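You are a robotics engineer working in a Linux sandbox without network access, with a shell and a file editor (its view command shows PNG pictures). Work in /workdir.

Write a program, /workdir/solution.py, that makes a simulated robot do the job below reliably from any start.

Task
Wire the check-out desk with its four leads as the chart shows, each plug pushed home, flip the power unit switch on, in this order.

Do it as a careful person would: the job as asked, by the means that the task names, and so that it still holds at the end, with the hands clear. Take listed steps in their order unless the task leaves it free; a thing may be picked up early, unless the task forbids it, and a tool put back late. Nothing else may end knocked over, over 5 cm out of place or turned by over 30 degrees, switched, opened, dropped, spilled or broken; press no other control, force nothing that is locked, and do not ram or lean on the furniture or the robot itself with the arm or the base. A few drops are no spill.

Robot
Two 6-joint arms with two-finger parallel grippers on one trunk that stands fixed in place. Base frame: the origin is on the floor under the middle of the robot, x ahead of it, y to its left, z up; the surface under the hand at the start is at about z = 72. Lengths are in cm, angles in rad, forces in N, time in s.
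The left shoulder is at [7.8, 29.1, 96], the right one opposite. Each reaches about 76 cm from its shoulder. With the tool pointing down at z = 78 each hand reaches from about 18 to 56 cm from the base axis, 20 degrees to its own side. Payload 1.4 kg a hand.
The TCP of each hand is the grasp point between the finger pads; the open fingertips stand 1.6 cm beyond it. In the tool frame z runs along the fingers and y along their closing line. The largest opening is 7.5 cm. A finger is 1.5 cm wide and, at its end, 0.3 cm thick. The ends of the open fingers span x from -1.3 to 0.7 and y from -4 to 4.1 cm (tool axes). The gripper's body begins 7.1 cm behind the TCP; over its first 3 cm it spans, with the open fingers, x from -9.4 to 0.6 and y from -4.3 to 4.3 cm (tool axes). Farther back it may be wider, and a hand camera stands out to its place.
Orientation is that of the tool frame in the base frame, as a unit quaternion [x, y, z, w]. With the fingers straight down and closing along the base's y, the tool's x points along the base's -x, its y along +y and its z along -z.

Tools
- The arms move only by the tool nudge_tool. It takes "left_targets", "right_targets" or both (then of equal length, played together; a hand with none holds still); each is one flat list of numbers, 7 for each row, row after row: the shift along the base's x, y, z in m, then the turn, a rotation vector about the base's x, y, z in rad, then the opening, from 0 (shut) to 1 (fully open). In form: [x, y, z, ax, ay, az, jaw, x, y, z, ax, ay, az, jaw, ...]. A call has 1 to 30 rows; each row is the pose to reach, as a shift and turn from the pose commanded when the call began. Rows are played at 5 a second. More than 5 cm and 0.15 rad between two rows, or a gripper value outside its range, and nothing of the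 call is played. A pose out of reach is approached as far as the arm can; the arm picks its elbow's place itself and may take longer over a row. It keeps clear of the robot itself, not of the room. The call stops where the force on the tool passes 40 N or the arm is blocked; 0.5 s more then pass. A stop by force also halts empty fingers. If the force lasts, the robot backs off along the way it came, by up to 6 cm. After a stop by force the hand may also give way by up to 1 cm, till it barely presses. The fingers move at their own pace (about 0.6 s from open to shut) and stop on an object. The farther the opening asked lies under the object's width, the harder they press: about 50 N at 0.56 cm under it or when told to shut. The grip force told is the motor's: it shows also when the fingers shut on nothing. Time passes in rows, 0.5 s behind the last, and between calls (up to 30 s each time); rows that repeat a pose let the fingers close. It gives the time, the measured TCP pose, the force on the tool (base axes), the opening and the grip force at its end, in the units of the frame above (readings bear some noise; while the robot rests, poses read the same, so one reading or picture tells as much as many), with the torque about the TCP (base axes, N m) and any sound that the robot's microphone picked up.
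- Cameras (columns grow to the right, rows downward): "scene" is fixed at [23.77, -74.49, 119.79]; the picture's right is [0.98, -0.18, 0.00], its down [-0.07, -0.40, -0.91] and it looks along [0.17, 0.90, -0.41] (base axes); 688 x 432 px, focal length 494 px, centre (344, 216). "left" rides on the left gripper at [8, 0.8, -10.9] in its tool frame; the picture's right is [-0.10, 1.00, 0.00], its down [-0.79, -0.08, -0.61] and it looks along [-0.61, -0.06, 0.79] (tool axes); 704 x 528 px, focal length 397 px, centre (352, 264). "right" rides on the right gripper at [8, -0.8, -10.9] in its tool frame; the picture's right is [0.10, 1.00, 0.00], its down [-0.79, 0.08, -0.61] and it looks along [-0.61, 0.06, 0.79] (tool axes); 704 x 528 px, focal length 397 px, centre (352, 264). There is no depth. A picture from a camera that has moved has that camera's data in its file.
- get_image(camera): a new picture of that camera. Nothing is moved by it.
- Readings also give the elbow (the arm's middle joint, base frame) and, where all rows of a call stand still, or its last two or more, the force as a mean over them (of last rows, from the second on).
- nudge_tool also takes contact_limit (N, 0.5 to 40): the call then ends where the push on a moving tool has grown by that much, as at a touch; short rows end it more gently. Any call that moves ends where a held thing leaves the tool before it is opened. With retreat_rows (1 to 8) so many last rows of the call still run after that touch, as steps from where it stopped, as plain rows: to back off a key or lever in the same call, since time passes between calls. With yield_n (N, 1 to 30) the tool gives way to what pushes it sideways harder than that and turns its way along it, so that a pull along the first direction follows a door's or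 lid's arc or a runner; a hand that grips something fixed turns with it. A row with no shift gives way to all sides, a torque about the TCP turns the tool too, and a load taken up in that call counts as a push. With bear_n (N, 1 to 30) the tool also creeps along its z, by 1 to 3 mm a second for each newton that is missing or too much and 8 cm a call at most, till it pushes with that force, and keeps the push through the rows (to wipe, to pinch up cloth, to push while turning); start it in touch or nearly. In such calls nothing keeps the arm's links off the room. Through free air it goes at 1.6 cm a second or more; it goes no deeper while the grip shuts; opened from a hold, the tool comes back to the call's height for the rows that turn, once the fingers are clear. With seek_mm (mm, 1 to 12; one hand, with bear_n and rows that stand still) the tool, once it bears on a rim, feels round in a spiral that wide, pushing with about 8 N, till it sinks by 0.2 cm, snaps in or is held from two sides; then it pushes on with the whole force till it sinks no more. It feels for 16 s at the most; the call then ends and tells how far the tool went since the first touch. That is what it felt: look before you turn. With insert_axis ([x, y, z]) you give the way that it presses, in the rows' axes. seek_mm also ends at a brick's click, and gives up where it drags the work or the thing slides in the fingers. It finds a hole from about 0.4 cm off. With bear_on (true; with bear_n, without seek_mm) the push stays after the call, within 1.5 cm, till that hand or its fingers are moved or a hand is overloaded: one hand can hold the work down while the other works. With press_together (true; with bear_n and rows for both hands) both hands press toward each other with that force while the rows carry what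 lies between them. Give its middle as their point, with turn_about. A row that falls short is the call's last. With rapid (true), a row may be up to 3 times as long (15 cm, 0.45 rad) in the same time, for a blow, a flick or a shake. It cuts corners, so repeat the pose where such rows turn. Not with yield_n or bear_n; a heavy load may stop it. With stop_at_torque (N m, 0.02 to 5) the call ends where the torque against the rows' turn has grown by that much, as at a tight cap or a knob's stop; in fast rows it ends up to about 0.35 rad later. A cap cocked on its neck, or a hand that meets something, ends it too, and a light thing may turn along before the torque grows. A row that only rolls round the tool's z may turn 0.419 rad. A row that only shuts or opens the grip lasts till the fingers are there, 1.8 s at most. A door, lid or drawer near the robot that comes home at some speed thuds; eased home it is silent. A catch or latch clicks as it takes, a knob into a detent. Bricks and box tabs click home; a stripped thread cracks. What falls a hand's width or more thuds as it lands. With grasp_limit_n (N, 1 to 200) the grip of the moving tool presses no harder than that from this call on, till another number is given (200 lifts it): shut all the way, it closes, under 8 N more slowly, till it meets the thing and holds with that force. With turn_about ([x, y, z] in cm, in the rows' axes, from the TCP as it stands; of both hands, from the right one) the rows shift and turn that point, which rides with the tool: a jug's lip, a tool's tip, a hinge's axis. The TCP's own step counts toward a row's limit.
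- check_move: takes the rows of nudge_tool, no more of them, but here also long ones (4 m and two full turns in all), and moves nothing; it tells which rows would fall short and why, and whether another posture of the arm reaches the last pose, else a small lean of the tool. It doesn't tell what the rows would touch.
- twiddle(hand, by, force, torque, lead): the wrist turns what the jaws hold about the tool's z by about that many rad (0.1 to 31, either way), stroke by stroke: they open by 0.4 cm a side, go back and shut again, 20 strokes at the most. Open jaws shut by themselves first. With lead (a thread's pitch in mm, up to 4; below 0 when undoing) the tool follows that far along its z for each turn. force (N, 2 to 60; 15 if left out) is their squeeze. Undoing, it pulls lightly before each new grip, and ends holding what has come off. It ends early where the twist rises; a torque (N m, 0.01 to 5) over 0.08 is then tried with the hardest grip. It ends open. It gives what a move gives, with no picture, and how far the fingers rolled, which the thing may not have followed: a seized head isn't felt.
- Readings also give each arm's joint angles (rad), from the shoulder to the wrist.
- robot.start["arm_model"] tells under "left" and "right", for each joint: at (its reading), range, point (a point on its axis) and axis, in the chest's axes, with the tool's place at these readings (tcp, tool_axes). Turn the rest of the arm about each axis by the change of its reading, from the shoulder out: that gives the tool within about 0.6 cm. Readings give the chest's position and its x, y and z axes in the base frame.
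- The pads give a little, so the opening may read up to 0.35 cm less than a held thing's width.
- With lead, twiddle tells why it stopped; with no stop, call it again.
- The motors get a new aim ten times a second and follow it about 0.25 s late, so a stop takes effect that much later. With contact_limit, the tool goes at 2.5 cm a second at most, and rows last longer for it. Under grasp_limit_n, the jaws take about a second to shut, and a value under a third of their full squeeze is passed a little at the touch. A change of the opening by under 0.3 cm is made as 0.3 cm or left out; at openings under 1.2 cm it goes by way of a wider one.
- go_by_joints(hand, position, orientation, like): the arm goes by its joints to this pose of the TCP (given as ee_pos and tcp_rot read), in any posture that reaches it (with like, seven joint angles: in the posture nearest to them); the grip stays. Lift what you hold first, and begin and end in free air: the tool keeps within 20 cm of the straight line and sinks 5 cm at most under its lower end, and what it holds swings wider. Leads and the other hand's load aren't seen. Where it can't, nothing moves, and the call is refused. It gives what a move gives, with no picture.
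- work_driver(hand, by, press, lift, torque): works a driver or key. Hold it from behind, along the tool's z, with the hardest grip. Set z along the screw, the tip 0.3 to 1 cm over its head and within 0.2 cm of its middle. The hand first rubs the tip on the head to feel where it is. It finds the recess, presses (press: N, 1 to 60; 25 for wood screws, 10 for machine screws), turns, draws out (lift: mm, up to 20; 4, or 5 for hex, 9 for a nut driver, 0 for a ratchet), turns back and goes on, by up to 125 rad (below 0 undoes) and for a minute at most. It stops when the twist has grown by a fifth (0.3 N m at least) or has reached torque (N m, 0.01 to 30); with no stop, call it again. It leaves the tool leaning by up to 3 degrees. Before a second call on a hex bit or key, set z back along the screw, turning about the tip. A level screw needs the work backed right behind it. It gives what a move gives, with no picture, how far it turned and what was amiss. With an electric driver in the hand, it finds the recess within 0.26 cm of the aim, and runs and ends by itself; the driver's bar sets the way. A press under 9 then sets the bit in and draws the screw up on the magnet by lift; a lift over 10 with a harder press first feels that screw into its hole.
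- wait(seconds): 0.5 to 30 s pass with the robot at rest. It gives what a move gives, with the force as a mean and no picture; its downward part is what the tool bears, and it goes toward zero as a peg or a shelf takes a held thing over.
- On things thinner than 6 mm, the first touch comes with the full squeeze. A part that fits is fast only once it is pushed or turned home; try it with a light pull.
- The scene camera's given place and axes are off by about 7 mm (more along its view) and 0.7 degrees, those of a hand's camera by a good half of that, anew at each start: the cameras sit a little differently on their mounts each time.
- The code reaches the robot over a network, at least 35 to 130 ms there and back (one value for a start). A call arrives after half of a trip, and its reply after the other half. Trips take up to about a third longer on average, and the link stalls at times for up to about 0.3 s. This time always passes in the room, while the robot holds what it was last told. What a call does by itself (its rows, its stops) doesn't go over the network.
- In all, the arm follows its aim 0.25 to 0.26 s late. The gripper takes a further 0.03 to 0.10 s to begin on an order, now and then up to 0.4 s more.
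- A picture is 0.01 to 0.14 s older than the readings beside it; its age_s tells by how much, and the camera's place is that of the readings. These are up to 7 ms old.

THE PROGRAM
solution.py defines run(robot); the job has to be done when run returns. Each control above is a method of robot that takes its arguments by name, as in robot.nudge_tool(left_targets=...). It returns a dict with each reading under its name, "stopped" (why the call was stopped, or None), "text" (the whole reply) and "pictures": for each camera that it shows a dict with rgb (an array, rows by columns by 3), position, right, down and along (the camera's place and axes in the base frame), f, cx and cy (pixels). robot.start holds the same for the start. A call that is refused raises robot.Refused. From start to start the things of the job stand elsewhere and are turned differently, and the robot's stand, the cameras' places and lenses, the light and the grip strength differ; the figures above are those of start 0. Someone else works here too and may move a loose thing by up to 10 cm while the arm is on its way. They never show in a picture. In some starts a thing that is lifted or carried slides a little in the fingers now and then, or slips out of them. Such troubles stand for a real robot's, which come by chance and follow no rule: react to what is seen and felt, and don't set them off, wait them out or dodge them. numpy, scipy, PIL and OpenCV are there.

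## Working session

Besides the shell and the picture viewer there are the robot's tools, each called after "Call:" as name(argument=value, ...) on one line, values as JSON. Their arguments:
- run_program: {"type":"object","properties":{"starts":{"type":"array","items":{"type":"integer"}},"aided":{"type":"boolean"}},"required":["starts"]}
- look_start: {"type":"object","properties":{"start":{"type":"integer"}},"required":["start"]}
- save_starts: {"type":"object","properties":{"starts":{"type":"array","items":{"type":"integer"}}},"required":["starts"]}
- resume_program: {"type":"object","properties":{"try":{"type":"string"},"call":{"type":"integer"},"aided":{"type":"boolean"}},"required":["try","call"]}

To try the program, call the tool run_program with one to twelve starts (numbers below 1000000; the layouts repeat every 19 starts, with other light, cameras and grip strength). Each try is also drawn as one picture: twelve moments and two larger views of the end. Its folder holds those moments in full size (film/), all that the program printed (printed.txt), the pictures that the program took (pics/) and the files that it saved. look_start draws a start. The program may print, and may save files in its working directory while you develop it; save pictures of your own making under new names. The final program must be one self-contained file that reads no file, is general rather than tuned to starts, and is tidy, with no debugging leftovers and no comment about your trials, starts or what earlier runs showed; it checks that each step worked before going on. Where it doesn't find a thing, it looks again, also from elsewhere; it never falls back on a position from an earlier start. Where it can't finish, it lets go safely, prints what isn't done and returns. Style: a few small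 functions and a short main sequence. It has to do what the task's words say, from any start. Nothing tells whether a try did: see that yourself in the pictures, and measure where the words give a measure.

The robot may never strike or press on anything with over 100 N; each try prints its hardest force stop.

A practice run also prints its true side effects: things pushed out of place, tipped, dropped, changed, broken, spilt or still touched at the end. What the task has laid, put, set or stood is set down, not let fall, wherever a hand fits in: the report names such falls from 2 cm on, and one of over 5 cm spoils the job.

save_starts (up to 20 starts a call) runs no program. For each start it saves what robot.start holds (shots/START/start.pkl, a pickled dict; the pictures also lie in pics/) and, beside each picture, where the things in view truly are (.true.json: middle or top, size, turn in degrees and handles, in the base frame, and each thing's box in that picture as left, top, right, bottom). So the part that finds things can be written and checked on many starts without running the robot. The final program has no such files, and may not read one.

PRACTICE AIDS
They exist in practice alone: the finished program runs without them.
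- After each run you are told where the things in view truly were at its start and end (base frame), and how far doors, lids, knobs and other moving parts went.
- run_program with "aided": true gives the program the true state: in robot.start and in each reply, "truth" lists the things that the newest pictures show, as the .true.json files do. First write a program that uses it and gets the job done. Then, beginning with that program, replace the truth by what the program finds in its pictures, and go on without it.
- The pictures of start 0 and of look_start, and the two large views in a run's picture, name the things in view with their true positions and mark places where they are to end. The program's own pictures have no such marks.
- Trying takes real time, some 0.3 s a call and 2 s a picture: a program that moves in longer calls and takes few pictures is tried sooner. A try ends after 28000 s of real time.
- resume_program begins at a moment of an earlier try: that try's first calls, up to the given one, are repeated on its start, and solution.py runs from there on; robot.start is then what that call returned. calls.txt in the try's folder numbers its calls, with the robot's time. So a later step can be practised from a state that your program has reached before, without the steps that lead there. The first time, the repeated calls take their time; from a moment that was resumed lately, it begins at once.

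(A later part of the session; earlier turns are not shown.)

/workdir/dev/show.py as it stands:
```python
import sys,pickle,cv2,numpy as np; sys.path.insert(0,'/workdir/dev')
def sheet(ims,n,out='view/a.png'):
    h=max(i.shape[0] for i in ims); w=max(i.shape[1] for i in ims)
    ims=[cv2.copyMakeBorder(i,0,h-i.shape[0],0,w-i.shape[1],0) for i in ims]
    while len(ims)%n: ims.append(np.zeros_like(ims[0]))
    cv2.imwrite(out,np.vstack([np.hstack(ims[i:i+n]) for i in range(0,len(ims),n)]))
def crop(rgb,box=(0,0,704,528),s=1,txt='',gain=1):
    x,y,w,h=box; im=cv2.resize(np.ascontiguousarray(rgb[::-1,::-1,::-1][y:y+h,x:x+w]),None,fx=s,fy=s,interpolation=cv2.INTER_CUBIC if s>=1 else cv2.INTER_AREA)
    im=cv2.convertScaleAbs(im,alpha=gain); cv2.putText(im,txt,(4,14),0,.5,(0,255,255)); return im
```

```bash
cd /workdir && ls && wc -l src/* && cat mk.sh && cat src/a_head.py src/dbg.py src/b_panel.py
```

```text
dev
mk.sh
pics
runs
shots
solution.py
src
start0
view
   89 src/a_head.py
  145 src/b_panel.py
  141 src/c_plug.py
  217 src/d_arm.py
   13 src/dbg.py
   62 src/x1.py
   84 src/x2.py
   71 src/x3.py
  822 total
#!/bin/bash
cd /workdir/src; cat a_head.py dbg.py b_panel.py c_plug.py d_arm.py "$@" > ../solution.py
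"""Wire the check-out desk by its chart, then switch the power unit on.

Lengths are in cm. Places are in the desk frame: the base's axes, with the origin in the plane
of the socket panels, at the terminal's middle and at the height of the sockets. Each hand
finds itself in that frame by the lettering on the panels.
"""
import itertools

import cv2
import numpy as np
from scipy.optimize import least_squares
from scipy.spatial.transform import Rotation

DESK = -3.0
X, Y, Z = np.eye(3)

# name, y, light case, lettering height, sockets (label, y, kind, lettering height)
DEVICES = [
    ('SCANNER', 34.5, False, .87, [('USB', 34.5, 'usb', .85)]),
    ('PRINTER', 21.8, True, .974, [('USB', 21.8, 'usb', .85)]),
    ('TERMINAL', 0, False, .827, [('PRINT', 8.4, 'usb', .874), ('SCAN', 2.8, 'usb', .847),
                                  ('DC IN', -2.8, 'dc', .851), ('NET', -8.4, 'lan', .878)]),
    ('ROUTER', -23, True, .936, [('LAN', -20.2, 'lan', .868), ('WAN', -25.8, 'lan', .838)]),
    ('POWER', -37.5, False, .94, [('DC OUT', -37.5, 'dc', .737)])]
SOCKETS = {f'{name} {label}': y for name, *_, ports in DEVICES for label, y, *_ in ports}
HOLES = {'usb': (1.36, .6), 'lan': (1.34, .95)}

# length, width and height of each plug's body, and the length of its tip
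BODY = {'grey': np.array([3.2, 1.78, 1.28]), 'blue': np.array([3.2, 1.78, 1.28]),
        'yellow': np.array([3.2, 1.77, 1.43]), 'black': np.array([3.2, 1.34, 1.26])}
TIP = {'grey': 1.2, 'blue': 1.2, 'yellow': 1.5, 'black': 1.3}


class Trouble(Exception):
    """A step went wrong in a way that calls for a fresh look."""


def turn(vector):
    return Rotation.from_rotvec(vector).as_matrix()


def turn_of(matrix):
    return Rotation.from_matrix(matrix).as_rotvec()


def length(vector):
    return np.linalg.norm(vector, axis=-1)


def ramp(value, zero, one):
    return np.clip((value - zero) / (one - zero), 0, 1)


def peak(before, at, after):
    """Offset of a maximum from the middle one of three samples."""
    return np.clip((after - before) / (2 * (2 * at - before - after) + 1e-9), -1, 1)


def sample(image, pixels):
    return cv2.remap(image, pixels[..., 0].astype('f4'), pixels[..., 1].astype('f4'),
                     cv2.INTER_LINEAR)


class View:
    """A picture, and the pose of its camera."""

    def __init__(self, picture, p, R):
        self.picture, self.p, self.R, self.f = picture, p, R, picture['f']
        self.centre = np.array([picture['cx'], picture['cy']]) - .5

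    def pixels(self, points):
        local = (points - self.p) @ self.R
        return local[..., :2] / np.maximum(local[..., 2:], .1) * self.f + self.centre

    def moved(self, change):
        return View(self.picture, self.p + change[:3], turn(change[3:]) @ self.R)

    def shows(self, pixels, margin):
        size = np.array(self.picture['rgb'].shape[1::-1])
        return ((pixels > margin) & (pixels < size - margin)).all(-1)

    def flatten(self, image, corner, right, down, size):
        """The image as it lies on a plane, given by a corner and the steps of one pixel."""
        lens = np.array([[self.f, 0, self.centre[0]], [0, self.f, self.centre[1]], [0, 0, 1]])
        plane = np.c_[right, down, corner + (right + down) / 2 - self.p]
        return cv2.warpPerspective(image, lens @ self.R.T @ plane, size,
                                   flags=cv2.INTER_CUBIC | cv2.WARP_INVERSE_MAP)


import pickle, time
np.set_printoptions(precision=2, suppress=True, linewidth=220)
LOG = []; TXT = open('log.txt', 'w')
def say(*a): print(*[round(float(x), 2) if isinstance(x, (float, np.floating)) else x for x in a], file=TXT, flush=True)
def save(): pickle.dump(LOG, open('log.pkl', 'wb'))
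def keep(arm, tag, view):
    LOG.append(('look', arm.side, dict(tag=tag, pic=view.picture, p=view.p, R=view.R, q=arm.q, aim=arm.aim, truth=arm.truth, gap=arm.gap, tool=arm.pose(), errors=arm.errors, desk=arm.desk, support=arm.support, load=getattr(arm, 'load', None))))
    say('   #%d' % sum(l[0] == 'look' for l in LOG[:-1]))  if 0 else None
def moved(arm, rep, q0):
    LOG.append(('move', arm.side, dict(q0=q0, q=arm.q, aim=arm.aim, rep={k: v for k, v in rep.items() if k != 'pictures'})))
    extra = [l for l in rep['text'].split('\n') if not l.startswith(('left_', 'right_', 'chest', 't:', 'left joints allow', 'right joints allow', 'stopped in', 'stops so'))]
    say(arm.side[0], rep['t'], 'at', arm.pose()[0] if arm.desk is not None else '', 'e', np.degrees(arm.aim - arm.q), 'F', arm.force, 'gap', arm.gap, rep['stopped'] or '', *extra)

# ---------------------------------------------------------------- the panels as landmarks

# advance and strokes of each letter, in hundredths of its height
LETTERS = {
    'A': (105, '14 0 52 100 91 0; 30 33 75 33'),
    'B': (105, '62 52 77 58 83 73 80 86 66 92 20 92 20 8 66 8 82 14 88 29 82 45 62 52 20 52'),
    'C': (105, '90 72 78 88 55 93 30 85 17 62 17 38 30 15 55 7 78 13 91 30'),
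    'D': (105, '20 8 20 92 52 92 76 83 88 62 88 38 76 16 54 8 20 8'),
    'E': (97, '80 92 20 92 20 8 83 8; 20 51 76 51'),
    'I': (40, '20 0 20 100'),
    'L': (89, '20 100 20 8 76 8'),
    'M': (121, '19 0 19 92 29 92 60 5 92 92 102 92 102 0'),
    'N': (105, '19 0 19 92 27 92 78 8 86 8 86 100'),
    'O': (113, '56 93 30 85 17 62 17 38 30 15 56 7 83 15 96 38 96 62 83 85 56 93'),
    'P': (97, '20 0 20 92 58 92 76 85 81 68 76 50 58 43 20 43'),
    'R': (105, '20 0 20 92 62 92 80 86 85 70 79 53 62 46 20 46; 60 46 90 0'),
    'S': (97, '78 76 68 90 48 93 26 89 18 74 26 59 70 44 81 29 72 12 48 7 25 11 14 26'),
    'T': (89, '10 92 79 92; 44 92 44 0'),
    'U': (105, '19 100 19 38 27 15 52 7 77 15 85 38 85 100'),
    'W': (137, '10 100 37 2 68 98 100 2 127 100'),
    ' ': (40, '')}
CORNER = np.array([0, 41, 2.8])
SPAN = np.array([85, 5.6])
FINE, COARSE = 25, 12.5


def draw_panels(scale=8 * FINE):
    """A picture of the row of panels, and y, z, width and height of its letters and sockets."""
    image = np.zeros((SPAN[::-1] * scale).round().astype(int), np.uint8)
    marks = []

    def at(y, z):
        return np.round((CORNER[1:] - np.stack([y, z], -1)) * scale - .5).astype(np.int32)

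    def box(y, z, width, height, shade):
        cv2.rectangle(image, at(y + width / 2, z + height / 2), at(y - width / 2, z - height / 2),
                      shade, -1)

    def write(text, y, z, height, ink, paper):
        unit = height / 100
        y += unit * sum(LETTERS[letter][0] for letter in text) / 2
        for advance, strokes in map(LETTERS.get, text):
            width = unit * advance
            if strokes:
                for stroke in strokes.split(';'):
                    along, up = np.array(stroke.split(), float).reshape(-1, 2).T
                    cv2.polylines(image, [at(y - unit * along, z + unit * (up - 50))], False, ink,
                                  int(19 * unit * scale))
                for side in (1, -1):
                    box(y - width / 2, z + side * (height / 2 + .1), width + .1, .2, paper)
                marks.append((y - width / 2, z, max(width + .2, .9), height + .35))
            y -= width

    for name, middle, light, height, ports in DEVICES:
        shades = (30, 200) if light else (200, 30)
        box(middle, 0, 2 * (ports[0][1] - middle) + 9, SPAN[1], shades[1])
        write(name, middle + .015, -2.015, height, *shades)
        for label, y, kind, height in ports:
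            write(label, y + .012, 1.715, height, *shades)
            box(y, 0, 2.62, 1.82, 200)
            if kind in HOLES:
                box(y, 0, *HOLES[kind], 30)
            else:
                cv2.circle(image, at(y, 0), int(.35 * scale), 30, -1)
            marks.append((y, 0, 3.1, 2.2))
    image = cv2.resize(image, None, fx=FINE / scale, fy=FINE / scale, interpolation=cv2.INTER_AREA)
    return cv2.GaussianBlur(image.astype('f4'), (0, 0), .8), marks


PANELS, MARKS = draw_panels()
GROUPS = ([(y, .65, 3.6, 3.5) for y in SOCKETS.values()]
          + [(y, -1.95, .9 * len(name), 1.2) for name, y, *_ in DEVICES])


def match_maps(view, grey, patches, reach, scale):
    """How well each patch of the panels fits at each shift of up to reach."""
    pad = int(round(reach * scale))
    size = (SPAN * scale).round().astype(int)
    model = cv2.resize(PANELS, size, interpolation=cv2.INTER_AREA)
    flat = view.flatten(grey, CORNER + (Y + Z) * pad / scale, -Y / scale, -Z / scale, size + 2 * pad)
    for y, z, width, height in patches:
        a, b, w, h = np.round(np.array([CORNER[1] - y - width / 2, CORNER[2] - z - height / 2,
                                        width, height]) * scale).astype(int)
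        scores = cv2.matchTemplate(flat[b:b + h + 2 * pad, a:a + w + 2 * pad],
                                   model[b:b + h, a:a + w], cv2.TM_CCOEFF_NORMED)
        yield np.array([0, y, z]), np.nan_to_num(scores), pad


def match_groups(view, grey, reach):
    """Places and pixels of the sockets and names that agree on one shift."""
    maps = list(match_maps(view, cv2.GaussianBlur(grey, (0, 0), .7), GROUPS, reach, COARSE))
    votes = sum(np.maximum(cv2.dilate(m, np.ones((23, 23))) - .45, 0) ** 2 for _, m, _ in maps)
    best = np.array(cv2.minMaxLoc(cv2.GaussianBlur(votes, (0, 0), 3))[3])
    low, high = np.maximum(best - 15, 0), best + 16
    pairs = []
    for place, scores, pad in maps:
        _, score, _, at = cv2.minMaxLoc(scores[low[1]:high[1], low[0]:high[0]])
        if score > .6:
            pairs.append((place, view.pixels(place - np.r_[0, low + at - pad] / COARSE)))
    return pairs


def match_marks(view, grey, reach, least):
    """Places and pixels of the single letters and sockets."""
    marks = [m for m in MARKS if view.shows(view.pixels(np.array([0, *m[:2]])), 8)]
    pairs = []
    for place, scores, pad in match_maps(view, grey, marks, reach, FINE):
        _, score, _, (a, b) = cv2.minMaxLoc(scores)
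        if score > least and 0 < min(a, b) and max(a, b) < 2 * pad:
            shift = np.array([a + peak(*scores[b, a - 1:a + 2]), b + peak(*scores[b - 1:b + 2, a])])
            pairs.append((place, view.pixels(place - np.r_[0, shift - pad] / FINE)))
    return pairs


def fit_view(view, doubt, pairs, noise, change):
    """The change of the camera's pose that explains the pairs, its covariance and its support."""
    places, pixels = map(np.array, zip(*pairs))
    weight = np.linalg.inv(np.linalg.cholesky(doubt))

    def misfit(change):
        error = (view.moved(change).pixels(places) - pixels) / noise
        return np.r_[(error / (1 + length(error)[:, None] ** 2 / 8) ** .25).ravel(), weight @ change]

    fit = least_squares(misfit, change, method='lm')
    support = (length(view.moved(fit.x).pixels(places) - pixels) < 3 * noise).sum()
    return fit.x, np.linalg.inv(fit.jac.T @ fit.jac), support


def locate(view, doubt, reach):
    """Like fit_view, from the panels in the picture; None if too little of them shows."""
    grey = cv2.cvtColor(view.picture['rgb'], cv2.COLOR_RGB2GRAY).astype('f4')
    fit = (np.zeros(6),)
    if reach:
        pairs = match_groups(view, grey, reach)
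        if not pairs:
            return None
        fit = fit_view(view, doubt, pairs, 1.5, fit[0])
    for reach, least, noise in ((.4, .7, 1), (.4, .75, .5), (.16, .8, .25), (.16, .8, .25)):
        pairs = match_marks(view.moved(fit[0]), grey, reach, least)
        if len(pairs) < 4:
            return None
        fit = fit_view(view, doubt, pairs, noise, fit[0])
    return fit if fit[2] >= 4 else None
```

```bash
cd /workdir && cat src/c_plug.py src/d_arm.py
```

```text
# ---------------------------------------------------------------- seeing plugs

ROUNDING = .17
CLEAR_ROWS = 192
BOX = np.array(list(itertools.product((-1, 1), repeat=3)))


def tones(view):
    """The picture's colours as multiples of the desk's colour."""
    rgb = cv2.GaussianBlur(view.picture['rgb'].astype('f4'), (0, 0), .7) + 2
    x, y = np.mgrid[-32:-2:.7, -42:38:.7].reshape(2, -1)
    pixels = view.pixels(np.c_[x, y, np.full_like(x, DESK)])
    pixels = pixels[view.shows(pixels, 1) & (pixels[:, 1] < 250)]
    if len(pixels) < 20:
        raise Trouble('the desk is not in view')
    colours = sample(rgb, pixels[None])[0]
    warmth = colours[:, 0] / colours[:, 2]
    return rgb / np.median(colours[warmth >= np.percentile(warmth, 35)], 0)


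def likeness(tone, colour, sides=True):
    """From 0 to 1: how much each tone looks like a lead of this colour."""
    tone = np.maximum(tone, .01)
    light, cool = np.log(tone[..., 1]), np.log(tone[..., 2] / tone[..., 0])
    if colour == 'yellow':
        return ramp(cool, -.4, -.9)
    if colour == 'blue':
        return ramp(cool, .7, 1.05)
    neutral = ramp(cool, .13, .3) * ramp(cool, .95, .7)
    if colour == 'grey':
        return neutral * (ramp(light, -1.2, -.8) if sides else ramp(light, -.5, -.25))
    return np.maximum(neutral * ramp(light, -.25, -.5), sides * ramp(light, -.75, -1.15))


def outline(view, colour, p, R):
    """Points of the plug's core that make its outline, with their outward ways in the picture."""
    corners = BOX * (BODY[colour] / 2 - ROUNDING)
    pixels = view.pixels(p + corners @ R.T)
    hull = cv2.convexHull(pixels.astype('f4'), returnPoints=False).ravel()
    points, normals = [], []
    for a, b in zip(hull, np.roll(hull, -1)):
        side = pixels[b] - pixels[a]
        normal = side[::-1] * [1, -1] / length(side)
        count = int(length(side) / 2.5) + 2
        points += list(np.linspace(corners[a], corners[b], count))
        normals += [normal * np.sign(normal @ (pixels[a] - pixels.mean(0)))] * count
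    points, normals = np.array(points), np.array(normals)
    cord = p - np.outer(BODY[colour][0] / 2 + np.arange(0, 3, .25), R[:, 0])
    apart = length(view.pixels(p + points @ R.T)[:, None] - view.pixels(cord))
    free = (apart > .5 * view.f / length(cord - view.p)).all(1)
    return points[free], normals[free]


def outline_pixels(view, p, R, points, normals):
    places = p + points @ R.T
    return view.pixels(places) + normals * (ROUNDING * view.f / length(places - view.p))[:, None]


def find_edges(view, tone, colour, pixels, normals, reach):
    """How far out along each normal the plug's edge lies, and whether one was found there."""
    steps = np.arange(-reach - 2.5, reach + 2.6, .5)
    lines = pixels[:, None] + steps[:, None] * normals[:, None]
    across = (normals[:, ::-1] * [1, -1])[:, None]
    profile = sum(sample(tone, lines + k * across) for k in (-1, 0, 1)) / 3 + 1e-3
    like = likeness(profile, colour)
    change, mean = profile[:, 7:-3] - profile[:, 3:-7], profile[:, 7:-3] + profile[:, 3:-7]
    hue = change - mean * ((change * mean).sum(2) / (mean * mean).sum(2))[..., None]
    contrast = np.sqrt(.3 * length(change) ** 2 + 3 * length(hue) ** 2)
    gate = like[:, :-10] * (1.15 - like[:, 10:])
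    rows, last = np.arange(len(pixels)), contrast.shape[1] - 2
    at = (contrast * gate).argmax(1)
    for _ in range(3):
        at = np.clip(at, 1, last)
        three = np.array([contrast[rows, at + k] for k in (-1, 0, 1)])
        centre, at = at, at + three.argmax(0) - 1
    found = (at == centre) & (three[1] * gate[rows, centre] > .025) & view.shows(pixels, 4)
    return steps[centre + 5] + .5 * peak(*three), found


def fit_plug(view, tone, colour, p, R, spread, reaches):
    """The plug's pose near p, R by its outline, and the share of the outline that fits."""
    change, spread = np.zeros(6), np.array(spread)

    def pose(change):
        return p + R @ change[:3], R @ turn(change[3:])

    for reach in reaches:
        points, normals = outline(view, colour, *pose(change))
        pixels = outline_pixels(view, *pose(change), points, normals)
        offsets, found = find_edges(view, tone, colour, pixels, normals, reach)

        def errors(change):
            moved = outline_pixels(view, *pose(change), points, normals) - pixels
            return ((moved * normals).sum(1) - offsets)[found]

        def misfit(change):
            error = errors(change) / max(.6, reach / 4)
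            return np.r_[error / (1 + error ** 2 / 2) ** .25 / 1.5, change / spread]

        change = least_squares(misfit, change, method='lm', x_scale=spread).x
    return *pose(change), (abs(errors(change)) < 1).sum() / len(points)


def plug_pattern(colour, heading, scale):
    """Weights, seen from above, that answer to a plug's body with its cord behind it."""
    x, y = -(np.mgrid[:8 * scale + 1, :8 * scale + 1] / scale - 4)
    along = x * np.cos(heading) + y * np.sin(heading)
    across = abs(y * np.cos(heading) - x * np.sin(heading))
    beyond = np.maximum(abs(along) - BODY[colour][0] / 2, across - BODY[colour][1] / 2)
    parts = [(1, ramp(beyond, .05, -.15)),
             (-.8, ramp(beyond, .1, .3) * ramp(beyond, .9, .7) * ramp(across, .55, .75)),
             (.2, ramp(across, .35, .15) * (-along > 1.7) * (-along < 3.8)),
             (-.2, ramp(across, .6, .4) * (along > 3) * (along < 3.9))]
    return sum(weight * part / part.sum() for weight, part in parts).astype('f4')


def find_plugs(view, colour, scale=6):
    """Poses of the plugs of this colour that lie on the desk, in the picture's clear part."""
    tone = tones(view)
    like = likeness(tone, colour, sides=False).astype('f4')
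    like[CLEAR_ROWS + 12:] = 0
    corner = np.array([0, 46, DESK + BODY[colour][2] - .2])
    flat = view.flatten(like, corner, -Y / scale, -X / scale, (92 * scale, 32 * scale)).clip(0, 1)
    headings = np.radians(np.arange(-180, 180, 15))
    scores = np.array([cv2.filter2D(flat, -1, plug_pattern(colour, h, scale),
                                    borderType=cv2.BORDER_CONSTANT) for h in headings])
    best, plugs = scores.max(0), []
    while best.max() > .6:
        column, row = cv2.minMaxLoc(best)[3]
        cv2.circle(best, (column, row), int(2.4 * scale), 0, -1)
        p = np.array([-(row + .5) / scale, corner[1] - (column + .5) / scale,
                      DESK + BODY[colour][2] / 2])
        R = turn(Z * headings[scores[:, row, column].argmax()])
        p, R, share = fit_plug(view, tone, colour, p, R, (.5, .5, .03, .01, .01, .2), (8, 5, 3, 2))
        ends = view.pixels(p + np.outer([-1, 1], R[:, 0]) * [[[3.3]], [[2]]])
        if (share > .45 and p[0] > -30 and view.shows(ends[0], 0).all()
                and ends[1, :, 1].max() < CLEAR_ROWS + 6):
            plugs.append((p, R, share, scores[:, row, column].max()))
    return plugs


# ---------------------------------------------------------------- the arms

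JOINTS = [0, 1, 3, 4, 5, 6]
STIFFNESS = np.array([80, 80, 80, 10, 10, 10.])
# how far each joint's aim must lead it, backward and forward, to overcome its friction
FRICTION = np.radians([[-.45, -1.6, -.9, -.9, -.4, -.6], [.45, 1.1, .9, .75, .4, .7]])
FULL_GAP = 7.5
FINGERTIP = np.array([.6, 0, 1.55])


def hand_turn(tilt, heading=0.):
    """The tool's axes with the fingers tilted by degrees from straight down toward a heading."""
    return turn(Z * heading) @ turn(-Y * np.radians(tilt)) @ np.diag([-1., 1, -1])


def camera_of(picture):
    axes = np.c_[picture['right'], picture['down'], picture['along']]
    return np.array(picture['position'], float), Rotation.from_matrix(axes).as_matrix()


class Chain:
    """An arm's kinematics in the base frame."""

    def __init__(self, start, side):
        model, chest = start['arm_model'][side], np.array(start['chest position'])
        self.zero = np.array(model['at'])[JOINTS]
        self.points = np.array(model['point'])[JOINTS] + chest
        axes = np.array(model['axis'])[JOINTS]
        self.axes = axes / length(axes)[:, None]
        self.tcp = np.array(model['tcp']) + chest
        self.tool = Rotation.from_matrix(np.array(model['tool_axes']).T).as_matrix()

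    def forward(self, q, offset=np.zeros(3)):
        """Place and axes of a point of the tool, and their Jacobian."""
        R, shift, axes, points = np.eye(3), np.zeros(3), [], []
        for axis, point, angle in zip(self.axes, self.points, q - self.zero):
            axes.append(R @ axis)
            points.append(R @ point + shift)
            step = turn(axis * angle)
            shift, R = shift + R @ (point - step @ point), R @ step
        p = R @ (self.tcp + self.tool @ offset) + shift
        return p, R @ self.tool, np.c_[np.cross(axes, p - points), axes].T

    def inverse(self, p, R, q):
        for _ in range(40):
            at, axes, jacobian = self.forward(q)
            error = np.r_[p - at, turn_of(R @ axes.T)]
            if abs(error).max() < 1e-5:
                return q
            step = np.linalg.solve(jacobian, error)
            q = q + step / max(1, abs(step).max() / .3)
        raise Trouble('out of reach')


class Arm:
    """One arm, with a running estimate of its joints' errors and of the desk's place."""

    def __init__(self, robot, side):
        self.robot, self.side, self.chain = robot, side, Chain(robot.start, side)
        self.read(robot.start)
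        self.aim, self.seen_at, self.opening = self.q, self.q, FULL_GAP
        p, R, _ = self.chain.forward(self.q)
        eye, axes = camera_of(robot.start['pictures'][side])
        self.eye, self.eye_axes = R.T @ (eye - p), R.T @ axes
        self.read_eye = self.eye
        self.errors, self.desk = np.zeros(6), None
        self.doubt = np.diag(np.r_[np.radians([1, 1.5, 1.5, 3, 2, 2]), 3, 3, 1] ** 2)

    def read(self, reply):
        def reading(name):
            return np.array(reply[f'{self.side}_{name}'], float)

        axes = Rotation.from_quat(reading('tcp_rot')).as_matrix()
        self.q = self.chain.inverse(reading('ee_pos'), axes, reading('joint angles')[JOINTS])
        self.force, self.gap = reading('ft_force'), float(reading('finger_gap'))

    def pose(self, offset=np.zeros(3)):
        p, R, _ = self.chain.forward(self.q + self.errors, offset)
        return p - self.desk, R

    def joints_for(self, p, R):
        return self.chain.inverse(p + self.desk, R, self.q + self.errors) - self.errors

    def view(self, picture):
        p, R = self.pose(self.eye)
        return View(picture, p, R @ self.eye_axes)

    def sensitivity(self):
        jacobian = self.chain.forward(self.q + self.errors, self.eye)[2]
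        return np.c_[jacobian, -np.eye(6)[:, :3]]

    def locate(self, picture, reach):
        H = self.sensitivity()
        return locate(self.view(picture), H @ self.doubt @ H.T, reach)

    def learn(self, change, left_over, support):
        """Take a located picture into the estimate."""
        H = self.sensitivity()
        before = H @ self.doubt @ H.T
        gain = self.doubt @ H.T @ np.linalg.inv(before)
        target = self.view({'f': 1, 'cx': 0, 'cy': 0}).moved(change)
        for _ in range(3):
            self.errors, self.desk = self.errors + (gain @ change)[:6], self.desk + (gain @ change)[6:]
            now = self.view(target.picture)
            change = np.r_[target.p - now.p, turn_of(target.R @ now.R.T)]
        self.doubt = self.doubt - gain @ (before - left_over) @ gain.T

    def picture(self):
        reply = self.robot.get_image(camera=self.side)
        self.truth = reply.get('truth')  # dbg
        picture = reply['pictures'][self.side]
        eye, axes = camera_of(picture)
        R = axes @ self.eye_axes.T
        self.q = self.chain.inverse(eye - R @ self.read_eye, R, self.q)
        return picture

    def look(self, tag=''):
        """A new view, placed by the panels as far as they show."""
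        picture = self.picture()
        drift = np.radians(.1) + .005 * length(self.q - self.seen_at)
        self.doubt = self.doubt + np.diag(np.r_[np.full(6, drift), .003, .003, .003] ** 2)
        self.seen_at = self.q
        fits = [self.locate(picture, 0)]
        if fits[0] is None or fits[0][2] < 15:
            fits.append(self.locate(picture, 3))
        best = max(filter(None, fits), key=lambda fit: fit[2], default=None)
        self.support = best[2] if best else 0
        before = self.pose()[0]  # dbg
        if best:
            self.learn(*best)
        say(' look', self.side[0], tag, self.support, 'tcp', self.pose()[0], 'surprise', self.pose()[0] - before)  # dbg
        keep(self, tag, self.view(picture))  # dbg
        return self.view(picture)

    def rows(self, aims, opening, stride):
        """Rows that lead from the present aim through these aims in joint angles."""
        first_p, first_R, _ = self.chain.forward(self.aim)
        last_p, last_R, rows = first_p, first_R, []
        for aim in aims:
            p, R, _ = self.chain.forward(aim)
            twist = turn_of(R @ last_R.T)
            count = int(max(length(p - last_p) / stride, length(twist) / .12)) + 1
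            for part in np.arange(1, count + 1) / count:
                rows.append([*(last_p + (p - last_p) * part - first_p) / 100,
                             *turn_of(turn(twist * part) @ last_R @ first_R.T), opening / FULL_GAP])
            last_p, last_R = p, R
        return rows

    def send(self, aim, opening=None, stride=3., hold=2, **options):
        """Move the arm's aim along a straight line."""
        opening = self.opening if opening is None else opening
        rows = self.rows([aim], opening, stride)
        rows += rows[-1:] * hold
        q0 = self.q  # dbg
        reply = self.robot.nudge_tool(**{f'{self.side}_targets': np.ravel(rows).tolist()}, **options)
        self.read(reply)
        self.aim, self.opening = self.q if reply['stopped'] else aim, opening
        moved(self, reply, q0)  # dbg
        return reply

    def go(self, p, R, opening=None, stride=3., hold=2):
        """Bring the tool to a pose, with each joint's aim ahead by its friction."""
        q = self.joints_for(p, R)
        way = q - self.q
        aim = np.where(abs(way) > np.radians(.04), q + np.where(way > 0, FRICTION[1], FRICTION[0]),
                       self.q + .7 * (self.aim - self.q))
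        return self.send(aim, opening, stride, hold)

    def find_desk(self):
        """Try places for the desk until the panels agree with one."""
        picture, best = self.picture(), None
        for x, y in sorted(itertools.product(range(40, 57, 3), range(-10, 31, 5)),
                           key=lambda at: length(np.subtract(at, (47, 10)))):
            self.desk = np.array([x, y, 75.])
            fit = self.locate(picture, 4)
            if fit and fit[2] >= 12 and (best is None or fit[2] > best[0][2]):
                best = fit, self.desk
            if best and best[0][2] >= 22:
                break
        if best:
            self.desk = best[1]
            self.learn(*best[0])
        return best is not None

    def find_fingers(self, views):
        """Correct the camera's place on the hand by the tips of the open fingers in these views."""
        greys = [cv2.cvtColor(view.picture['rgb'], cv2.COLOR_RGB2GRAY) for view in views]
        grey = np.max(greys, 0).astype('f4')
        view = View(views[0].picture, self.eye, self.eye_axes)
        tips = FINGERTIP + np.outer([-3.85, 3.85], Y)
        rays = [view.R @ np.r_[(lowest_dark(grey, pixel) - view.centre) / view.f, 1]
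                for pixel in view.pixels(tips)]
        ranges = np.linalg.lstsq(np.c_[rays[0], -rays[1]], tips[0] - tips[1], rcond=None)[0]
        seen = self.eye + ranges[:, None] * rays
        shift = tips.mean(0) - seen.mean(0)
        say('fingers', self.side, shift, seen[0] - seen[1])  # dbg
        if length(shift) > 1.6 or length(seen[0] - seen[1] - tips[0] + tips[1]) > .35:
            return False
        self.eye = self.eye + shift
        self.desk = self.desk + self.pose()[1] @ shift
        self.doubt = self.doubt + np.diag(np.r_[np.radians(np.full(6, .5)), .4, .4, .4] ** 2)
        return True


def lowest_dark(grey, near):
    """The end of the dark finger that reaches into the picture from its last rows."""
    left, top = near.round().astype(int) - 48
    window = cv2.GaussianBlur(grey[top:top + 120, left:left + 96], (0, 0), .7)
    level = (np.percentile(window[100:], 12) + np.median(window[:20])) / 2
    dark = cv2.resize(window, None, fx=4, fy=4, interpolation=cv2.INTER_CUBIC) < level
    dark = cv2.morphologyEx(dark.astype('u1'), cv2.MORPH_OPEN, np.ones((5, 5)))
    labels = cv2.connectedComponents(dark)[1]
    finger = np.bincount(labels[-30:].ravel(), dark[-30:].ravel()).argmax()
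    rows, columns = np.nonzero(labels == finger)
    return np.array([columns[rows < rows.min() + 8].mean() + .5, rows.min()]) / 4 - .5 + (left, top)
```

```bash
cd /workdir && cat src/x1.py src/x3.py; cat dev/env.py; ls runs runs/008_start4; cat runs/008_start4/printed.txt | tail -20
```

```text
def setup(robot):
    arms = {}
    for side, s in (('left', 1), ('right', -1)):
        arm = arms[side] = Arm(robot, side)
        assert arm.find_desk()
        say(side, arm.desk, np.degrees(arm.errors))
        views = []
        for y in (12, 21, 30):
            arm.go(np.array([31, 0, 0]) - arm.desk * X + [0, s * y - (side == 'right') * 4, 11], hand_turn(-5)); views.append(arm.look('cal'))
        assert arm.find_fingers(views)
        arm.go(np.array([-15, s * 30, 14]), hand_turn(15)); arm.look('rest')
    return arms
def truth_plugs(robot, arm, colour):
    T = robot.start['truth']; sw = [t for t in T if 'switch' in t['name']][0]['centre']
    off = np.array([sw[0] - 4.3, sw[1] + 37.5, 75])
    return sorted([(np.array(t['centre']) - off, np.radians(t['yaw'] + 90)) for t in T if t['name'] == colour + ' plug'], key=lambda t: t[0][1])
def grasp_pose(p, heading, tilt=30):
    R = hand_turn(tilt, heading); tip = p - turn(Z * heading)[:, 0] * .7; tip[2] = DESK + .15
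    return tip - R @ FINGERTIP, R
def heading_of(R): return np.arctan2(R[1, 0], R[0, 0])
def take(arm, colour, p, heading):
    for i in range(2):
        G, R = grasp_pose(p, heading); arm.go(G + 6 * Z, R, 3.4)
        v = arm.look('hover'); F = find_plugs(v, colour); say('  found', [(f[0], f[2]) for f in F])
        p, PR, *_ = min(F, key=lambda f: length(f[0] - p)); heading = heading_of(PR)
    G, R = grasp_pose(p, heading)
    arm.go(G + 2 * Z, R); arm.look('above')
    arm.go(G + .4 * Z, R, stride=1); arm.look('around')
    arm.go(G, R, stride=1); v = arm.look('low'); say('  G', G)
    arm.send(arm.aim, 0, hold=3); v = arm.look('shut')
    tp, tR = arm.pose()
    p0 = p + tR[:, 1] * ((tp - p) @ tR[:, 1])
    p1, R1, share = fit_plug(v, tones(v), colour, p0, PR, (.3, .2, .05, .02, .02, .03), (6, 4, 2, 2))
    arm.load = colour, tR.T @ (p1 - tp), tR.T @ R1
    say('  held', p1, share, arm.load[1], np.degrees(turn_of(arm.load[2] @ hand_turn(30))))
    arm.go(G + 3 * Z, R, stride=1); inhand(arm, arm.look('lifted'))
def inhand(arm, v):
    colour, lp, lR = arm.load; tp, tR = arm.pose()
    p1, R1, share = fit_plug(v, tones(v), colour, tp + tR @ lp, tR @ lR, (.3, .05, .3, .02, .1, .02), (6, 4, 2, 2))
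    say('   inhand', share, R1.T @ (p1 - tp - tR @ lp), np.degrees(turn_of((tR @ lR).T @ R1)), 'tip', tip_of(arm), 'seen', p1 + R1[:, 0] * (1.6 + TIP[colour]), np.degrees(turn_of(R1)))
def tip_local(arm):
    colour, lp, lR = arm.load; return lp + lR[:, 0] * (1.6 + TIP[colour])
def tip_of(arm): return arm.pose(tip_local(arm))[0]
def tool_for(arm, tip):
    R = arm.load[2].T; return tip - R @ tip_local(arm), R
def push(arm, tip, F, **k):
    q = arm.joints_for(*tool_for(arm, tip)); J = arm.chain.forward(q + arm.errors, tip_local(arm))[2][:3] / 100
    d = J.T @ F / STIFFNESS
    way = np.linalg.solve(arm.chain.forward(q + arm.errors)[2], [1, 0, 0, 0, 0, 0])
    return arm.send(q + d + np.where(way > 0, FRICTION[1], FRICTION[0]) * ramp(abs(way), 0, .01), stride=1, **k)
def run(robot):
    try:
        arms = setup(robot); arm = arms['right']; colour = 'yellow'
        take(arm, colour, *truth_plugs(robot, arm, colour)[0])
        S = Y * SOCKETS['ROUTER LAN']
        for d in (2, 1, .6, .4, .3, .3, .3, .3):
            arm.go(*tool_for(arm, S - d * X), stride=2); inhand(arm, arm.look('front'))
        for d, F in ((0, 0), (.3, 0), (.6, 0), (.9, 2), (1.2, 4), (1.5, 8), (1.5, 12), (1.5, 16), (1.5, 20), (1.5, 0)):
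            say('push', d, F); push(arm, S + d * X, F * X); inhand(arm, arm.look('push'))
            say([t['centre'] for t in arm.truth if t['name'] == colour + ' plug'])
        arm.send(arm.q, 3.4); arm.look('open'); p, R = arm.pose(); arm.go(p + [-3, 0, 5], R); arm.look('away')
    finally: save()
def setup(robot):
    arms = {}
    for side, s in (('left', 1), ('right', -1)):
        arm = arms[side] = Arm(robot, side)
        assert arm.find_desk()
        say(side, arm.desk, np.degrees(arm.errors))
        views = []
        for y in (12, 21, 30):
            arm.go(np.array([31, 0, 0]) - arm.desk * X + [0, s * y - (side == 'right') * 4, 11], hand_turn(-5)); views.append(arm.look('cal'))
        assert arm.find_fingers(views)
        arm.go(np.array([-15, s * 30, 14]), hand_turn(15)); arm.look('rest')
    return arms
def truth_plugs(robot, arm, colour):
    T = robot.start['truth']; sw = [t for t in T if 'switch' in t['name']][0]['centre']
    off = np.array([sw[0] - 4.3, sw[1] + 37.5, 75])
    return sorted([(np.array(t['centre']) - off, np.radians(t['yaw'] + 90)) for t in T if t['name'] == colour + ' plug'], key=lambda t: t[0][1])
def grasp_pose(p, heading, tilt=30):
    R = hand_turn(tilt, heading); tip = p - turn(Z * heading)[:, 0] * .7; tip[2] = DESK + .15
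    return tip - R @ FINGERTIP, R
def heading_of(R): return np.arctan2(R[1, 0], R[0, 0])
def take(arm, colour, p, heading):
    for i in range(2):
        G, R = grasp_pose(p, heading); arm.go(G + 6 * Z, R, 3.4)
        v = arm.look('hover'); F = find_plugs(v, colour); say('  found', [(f[0], f[2]) for f in F])
        p, PR, *_ = min(F, key=lambda f: length(f[0] - p)); heading = heading_of(PR)
    G, R = grasp_pose(p, heading)
    arm.go(G + 2 * Z, R); arm.look('above')
    arm.go(G + .4 * Z, R, stride=1); arm.look('around')
    arm.go(G, R, stride=1); v = arm.look('low'); say('  G', G)
    arm.send(arm.aim, 0, hold=3); v = arm.look('shut')
    tp, tR = arm.pose()
    p0 = p + tR[:, 1] * ((tp - p) @ tR[:, 1])
    p1, R1, share = fit_plug(v, tones(v), colour, p0, PR, (.3, .2, .05, .02, .02, .03), (6, 4, 2, 2))
    arm.load = colour, tR.T @ (p1 - tp), tR.T @ R1
    say('  held', p1, share, arm.load[1], np.degrees(turn_of(arm.load[2] @ hand_turn(30))))
    arm.go(G + 3 * Z, R, stride=1); inhand(arm, arm.look('lifted'))
def inhand(arm, v):
    colour, lp, lR = arm.load; tp, tR = arm.pose()
    p1, R1, share = fit_plug(v, tones(v), colour, tp + tR @ lp, tR @ lR, (.3, .05, .3, .02, .1, .02), (6, 4, 2, 2))
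    say('   inhand', share, R1.T @ (p1 - tp - tR @ lp), np.degrees(turn_of((tR @ lR).T @ R1)), 'tip', tip_of(arm), 'seen', p1 + R1[:, 0] * (1.6 + TIP[colour]), np.degrees(turn_of(R1)))
def tip_local(arm):
    colour, lp, lR = arm.load; return lp + lR[:, 0] * (1.6 + TIP[colour])
def tip_of(arm): return arm.pose(tip_local(arm))[0]
def tool_for(arm, tip):
    R = arm.load[2].T; return tip - R @ tip_local(arm), R
def push(arm, tip, F, **k):
    q = arm.joints_for(*tool_for(arm, tip)); J = arm.chain.forward(q + arm.errors, tip_local(arm))[2][:3] / 100
    d = J.T @ F / STIFFNESS
    way = np.linalg.solve(arm.chain.forward(q + arm.errors)[2], [1, 0, 0, 0, 0, 0])
    return arm.send(q + d + np.where(way > 0, FRICTION[1], FRICTION[0]) * ramp(abs(way), 0, .01), stride=1, **k)

def run(robot):
    try:
        arms = setup(robot); L, R = arms['left'], arms['right']
        say([t for t in robot.start['truth'] if 'switch' in t['name'] or 'plug' in t['name']])
        for p, t in (([-10, 20, 0], 30), ([-22, 20, -1], 30), ([-3, -35, 0], 30)):
            rows = L.rows([L.joints_for(np.array(p), hand_turn(t))] if p[1] > 0 else [L.joints_for(np.array([-15, -18, 5]), hand_turn(30))], 3, 8)
            r = robot.check_move(left_targets=np.ravel(rows).tolist()); say(len(rows), r)
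        L.go(np.array([-12, 33, 2]), hand_turn(30), 3.2)
        for y in (36, 38, 40, 42, 44):
            r = L.send(L.joints_for(np.array([-12, y, 2]), hand_turn(30)), stride=.5); L.look('win')
            if abs(L.aim - L.q)[0] > np.radians(1.5): break
        L.go(np.array([-15, 28, 14]), hand_turn(15))
        S = np.array([5.0, -37.5, 3.4]); O = hand_turn(42)
        R.go(np.array([-2, -37.5, 14]), hand_turn(30), 0); R.look('sw')
        R.go(S + [0, 0, 7] - O @ FINGERTIP, O); R.look('sw')
        for z in (2, .6, .3, 0, -.3, -.6, -1, -1.5):
            R.go(S + [0, 0, z] - O @ FINGERTIP, O, stride=.5); R.look('press'); say(R.pose(FINGERTIP)[0], [t for t in R.truth if 'switch' in t['name']])
        R.go(S + [0, 0, 7] - O @ FINGERTIP, O); R.look('sw')
        R.go(np.array([-2, -37.5, 14]), hand_turn(30), 0); R.look('sw')
    finally: save()
import sys; sys.path.insert(0,'/workdir/dev')
from show import *
for f in('a_head','b_panel','c_plug'): exec(open(f'/workdir/src/{f}.py').read())
np.set_printoptions(precision=2,suppress=True,linewidth=200)
def looks(run): return [dict(d,side=s) for k,s,d in pickle.load(open(f'/workdir/runs/{run}/log.pkl','rb')) if k=='look']
def vw(d): return View(d['pic'],d['p'],d['R'])
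def overlay(v,colour,p,R,r=75,s=3,txt='',gain=1.5):
    t=tones(v); pts,nr=outline(v,colour,p,R); px=outline_pixels(v,p,R,pts,nr); off,f=find_edges(v,t,colour,px,nr,2)
    c=v.pixels(p).round(); im=cv2.getRectSubPix(v.picture['rgb'],(2*r+1,2*r+1),tuple(c))[:,:,::-1]
    im=cv2.convertScaleAbs(cv2.resize(im,None,fx=s,fy=s,interpolation=cv2.INTER_CUBIC),alpha=gain)
    for a,n,o,k in zip(px,nr,off,f):
        cv2.circle(im,tuple(((a+n*o*k-c+r+.5)*s).astype(int)),1,(0,255,0) if k and abs(o)<1 else (0,255,255) if k else (0,0,255),-1)
    im=im[::-1,::-1].copy(); cv2.putText(im,txt,(3,14),0,.5,(0,255,255)); return im
runs:
002_start1
003_start0
004_start0
004_start1
004_start8
005_start0
006_start0
007_start0
008_start4

runs/008_start4:
calls.txt
film
film.png
log.pkl
log.txt
pics
printed.txt
solution.py
Traceback (most recent call last):
  File "solution.py", line 659, in run
    arms = setup(robot); L, R = arms['left'], arms['right']
  File "solution.py", line 610, in setup
    assert arm.find_desk()
           ~~~~~~~~~~~~~^^
AssertionError
```

```bash
cd /workdir && cat runs/008_start4/log.txt | cut -c1-200; ls runs/008_start4/pics; cat dev/show.py; cat src/x2.py | tail -45
```

```text
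left [49.49 14.17 74.58] [-0.08  0.18 -0.23  0.78 -2.3   0.96]
l 2.6 at [-18.83  12.02  10.75] e [-0.36  1.07  0.16 -0.58  0.55 -0.84] F [-2.3 -0.2  1.9] gap 7.49 
 look l cal 25 tcp [-18.84  11.9   10.9 ] surprise [ 0.01 -0.1   0.15]
l 4.7 at [-18.99  21.19  10.96] e [ 0.3   1.57 -1.64  0.98  0.79 -0.23] F [-4.  -0.7  0.3] gap 7.49 
 look l cal 12 tcp [-18.94  21.03  11.03] surprise [ 0.08 -0.17  0.06]
l 6.8 at [-18.7   30.07  11.06] e [-0.12  1.09 -0.82  0.32  0.49 -0.58] F [-6.2 -3.2  0.1] gap 7.49 
 look l cal 30 tcp [-18.72  29.97  10.98] surprise [ 0.06 -0.06 -0.09]
fingers left [ 0.19  0.2  -0.26] [ 0.02 -7.7   0.01]
l 8.8 at [-15.04  30.16  14.3 ] e [-0.39 -0.96  0.82 -0.91 -0.83 -0.57] F [4.8 1.1 1.5] gap 7.49 
 look l rest 31 tcp [-15.42  30.12  14.08] surprise [-0.36 -0.   -0.2 ]
000_left.json
000_left.png
000_right.json
000_right.png
000_scene.json
000_scene.png
001_left.json
001_left.png
003_left.json
003_left.png
005_left.json
005_left.png
008_left.json
008_left.png
010_left.json
010_left.png
011_right.json
011_right.png
import sys,pickle,cv2,numpy as np; sys.path.insert(0,'/workdir/dev')
def sheet(ims,n,out='view/a.png'):
    h=max(i.shape[0] for i in ims); w=max(i.shape[1] for i in ims)
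    ims=[cv2.copyMakeBorder(i,0,h-i.shape[0],0,w-i.shape[1],0) for i in ims]
    while len(ims)%n: ims.append(np.zeros_like(ims[0]))
    cv2.imwrite(out,np.vstack([np.hstack(ims[i:i+n]) for i in range(0,len(ims),n)]))
def crop(rgb,box=(0,0,704,528),s=1,txt='',gain=1):
    x,y,w,h=box; im=cv2.resize(np.ascontiguousarray(rgb[::-1,::-1,::-1][y:y+h,x:x+w]),None,fx=s,fy=s,interpolation=cv2.INTER_CUBIC if s>=1 else cv2.INTER_AREA)
    im=cv2.convertScaleAbs(im,alpha=gain); cv2.putText(im,txt,(4,14),0,.5,(0,255,255)); return im
    say('   inhand', share, R1.T @ (p1 - tp - tR @ lp), np.degrees(turn_of((tR @ lR).T @ R1)), 'tip', tip_of(arm), 'seen', p1 + R1[:, 0] * (1.6 + TIP[colour]), np.degrees(turn_of(R1)))
    if update and share > .5:
        d = R1.T @ (p1 - tp - tR @ lp); w = turn_of((tR @ lR).T @ R1)
        arm.load = colour, lp + lR @ (d * [.3, 1, .3]), lR @ turn(w * [.5, .3, 1])
def tip_local(arm):
    colour, lp, lR = arm.load; return lp + lR[:, 0] * (1.6 + TIP[colour])
def tip_of(arm): return arm.pose(tip_local(arm))[0]
def tool_for(arm, tip):
    R = arm.load[2].T; return tip - R @ tip_local(arm), R
def push(arm, tip, F, **k):
    q = arm.joints_for(*tool_for(arm, tip)); J = arm.chain.forward(q + arm.errors, tip_local(arm))[2][:3] / 100
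    d = J.T @ F / STIFFNESS
    way = np.linalg.solve(arm.chain.forward(q + arm.errors)[2], [1, 0, 0, 0, 0, 0])
    return arm.send(q + d + np.where(way > 0, FRICTION[1], FRICTION[0]) * ramp(abs(way), 0, .01), stride=1, **k)

def trial(arm, colour, S):
    for d in (2, 1):
        arm.go(*tool_for(arm, S - d * X), stride=2); inhand(arm, arm.look('front'), True)
    for off in ([0, .15, 0], [0, -.28, 0], [0, 0, .15], [0, 0, .28], [0, 0, -.15], [0, 0, -.28], [0, 0, 0]):
        for d in (.9, .5, .3):
            arm.go(*tool_for(arm, S + off - d * X), stride=1); arm.look('near')
        a = tip_of(arm) - S
        arm.go(*tool_for(arm, S + off + .1 * X), stride=1); arm.look('touch'); b = tip_of(arm) - S
        push(arm, S + off + .6 * X, 2 * X); v = arm.look('probe')
        say('RESULT', colour, off, 'before', a, 'touch', b, 'after', tip_of(arm) - S, arm.force); inhand(arm, v)
        if any(off):
            for k in range(4):
                arm.go(*tool_for(arm, S + off - (.9 + k) * X), stride=1)
                if tip_of(arm)[0] < -.5: break
    for F in (4, 6, 8, 10, 12, 14, 16, 18, 20, 24, 30):
        r = push(arm, S + TIP[colour] * X, F * X); v = arm.look('push'); say('RESULT push', F, tip_of(arm) - S, arm.force, r.get('heard'), r['stopped'])
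        if r['stopped'] or r.get('heard'): break
    arm.send(arm.q); inhand(arm, arm.look('rest'))
def leave(arm):
    arm.send(arm.q, 3.4); arm.look('open'); p, R = arm.pose(); arm.go(p + [-3, 0, 6], R); arm.look('away')
def run(robot):
    try:
        arms = setup(robot)
        arm = arms['right']; take(arm, 'yellow', *truth_plugs(robot, arm, 'yellow')[0]); S = Y * SOCKETS['ROUTER LAN']; trial(arm, 'yellow', S)
        say('BLOCK'); push(arm, S + 1.6 * X, 30 * X, hold=0); arm.send(arm.q)
        say('BEAR'); arm.send(arm.aim, hold=15, bear_n=30, insert_axis=[1, 0, 0]); arm.look('bear')
        leave(arm); arm.go(np.array([-15, -32, 14]), hand_turn(15)); arm = arms['left']
        take(arm, 'blue', *truth_plugs(robot, arm, 'blue')[1]); trial(arm, 'blue', Y * SOCKETS['PRINTER USB']); leave(arm)
        take(arm, 'black', *truth_plugs(robot, arm, 'black')[0]); trial(arm, 'black', Y * SOCKETS['TERMINAL DC IN']); leave(arm)
    finally: save()
```

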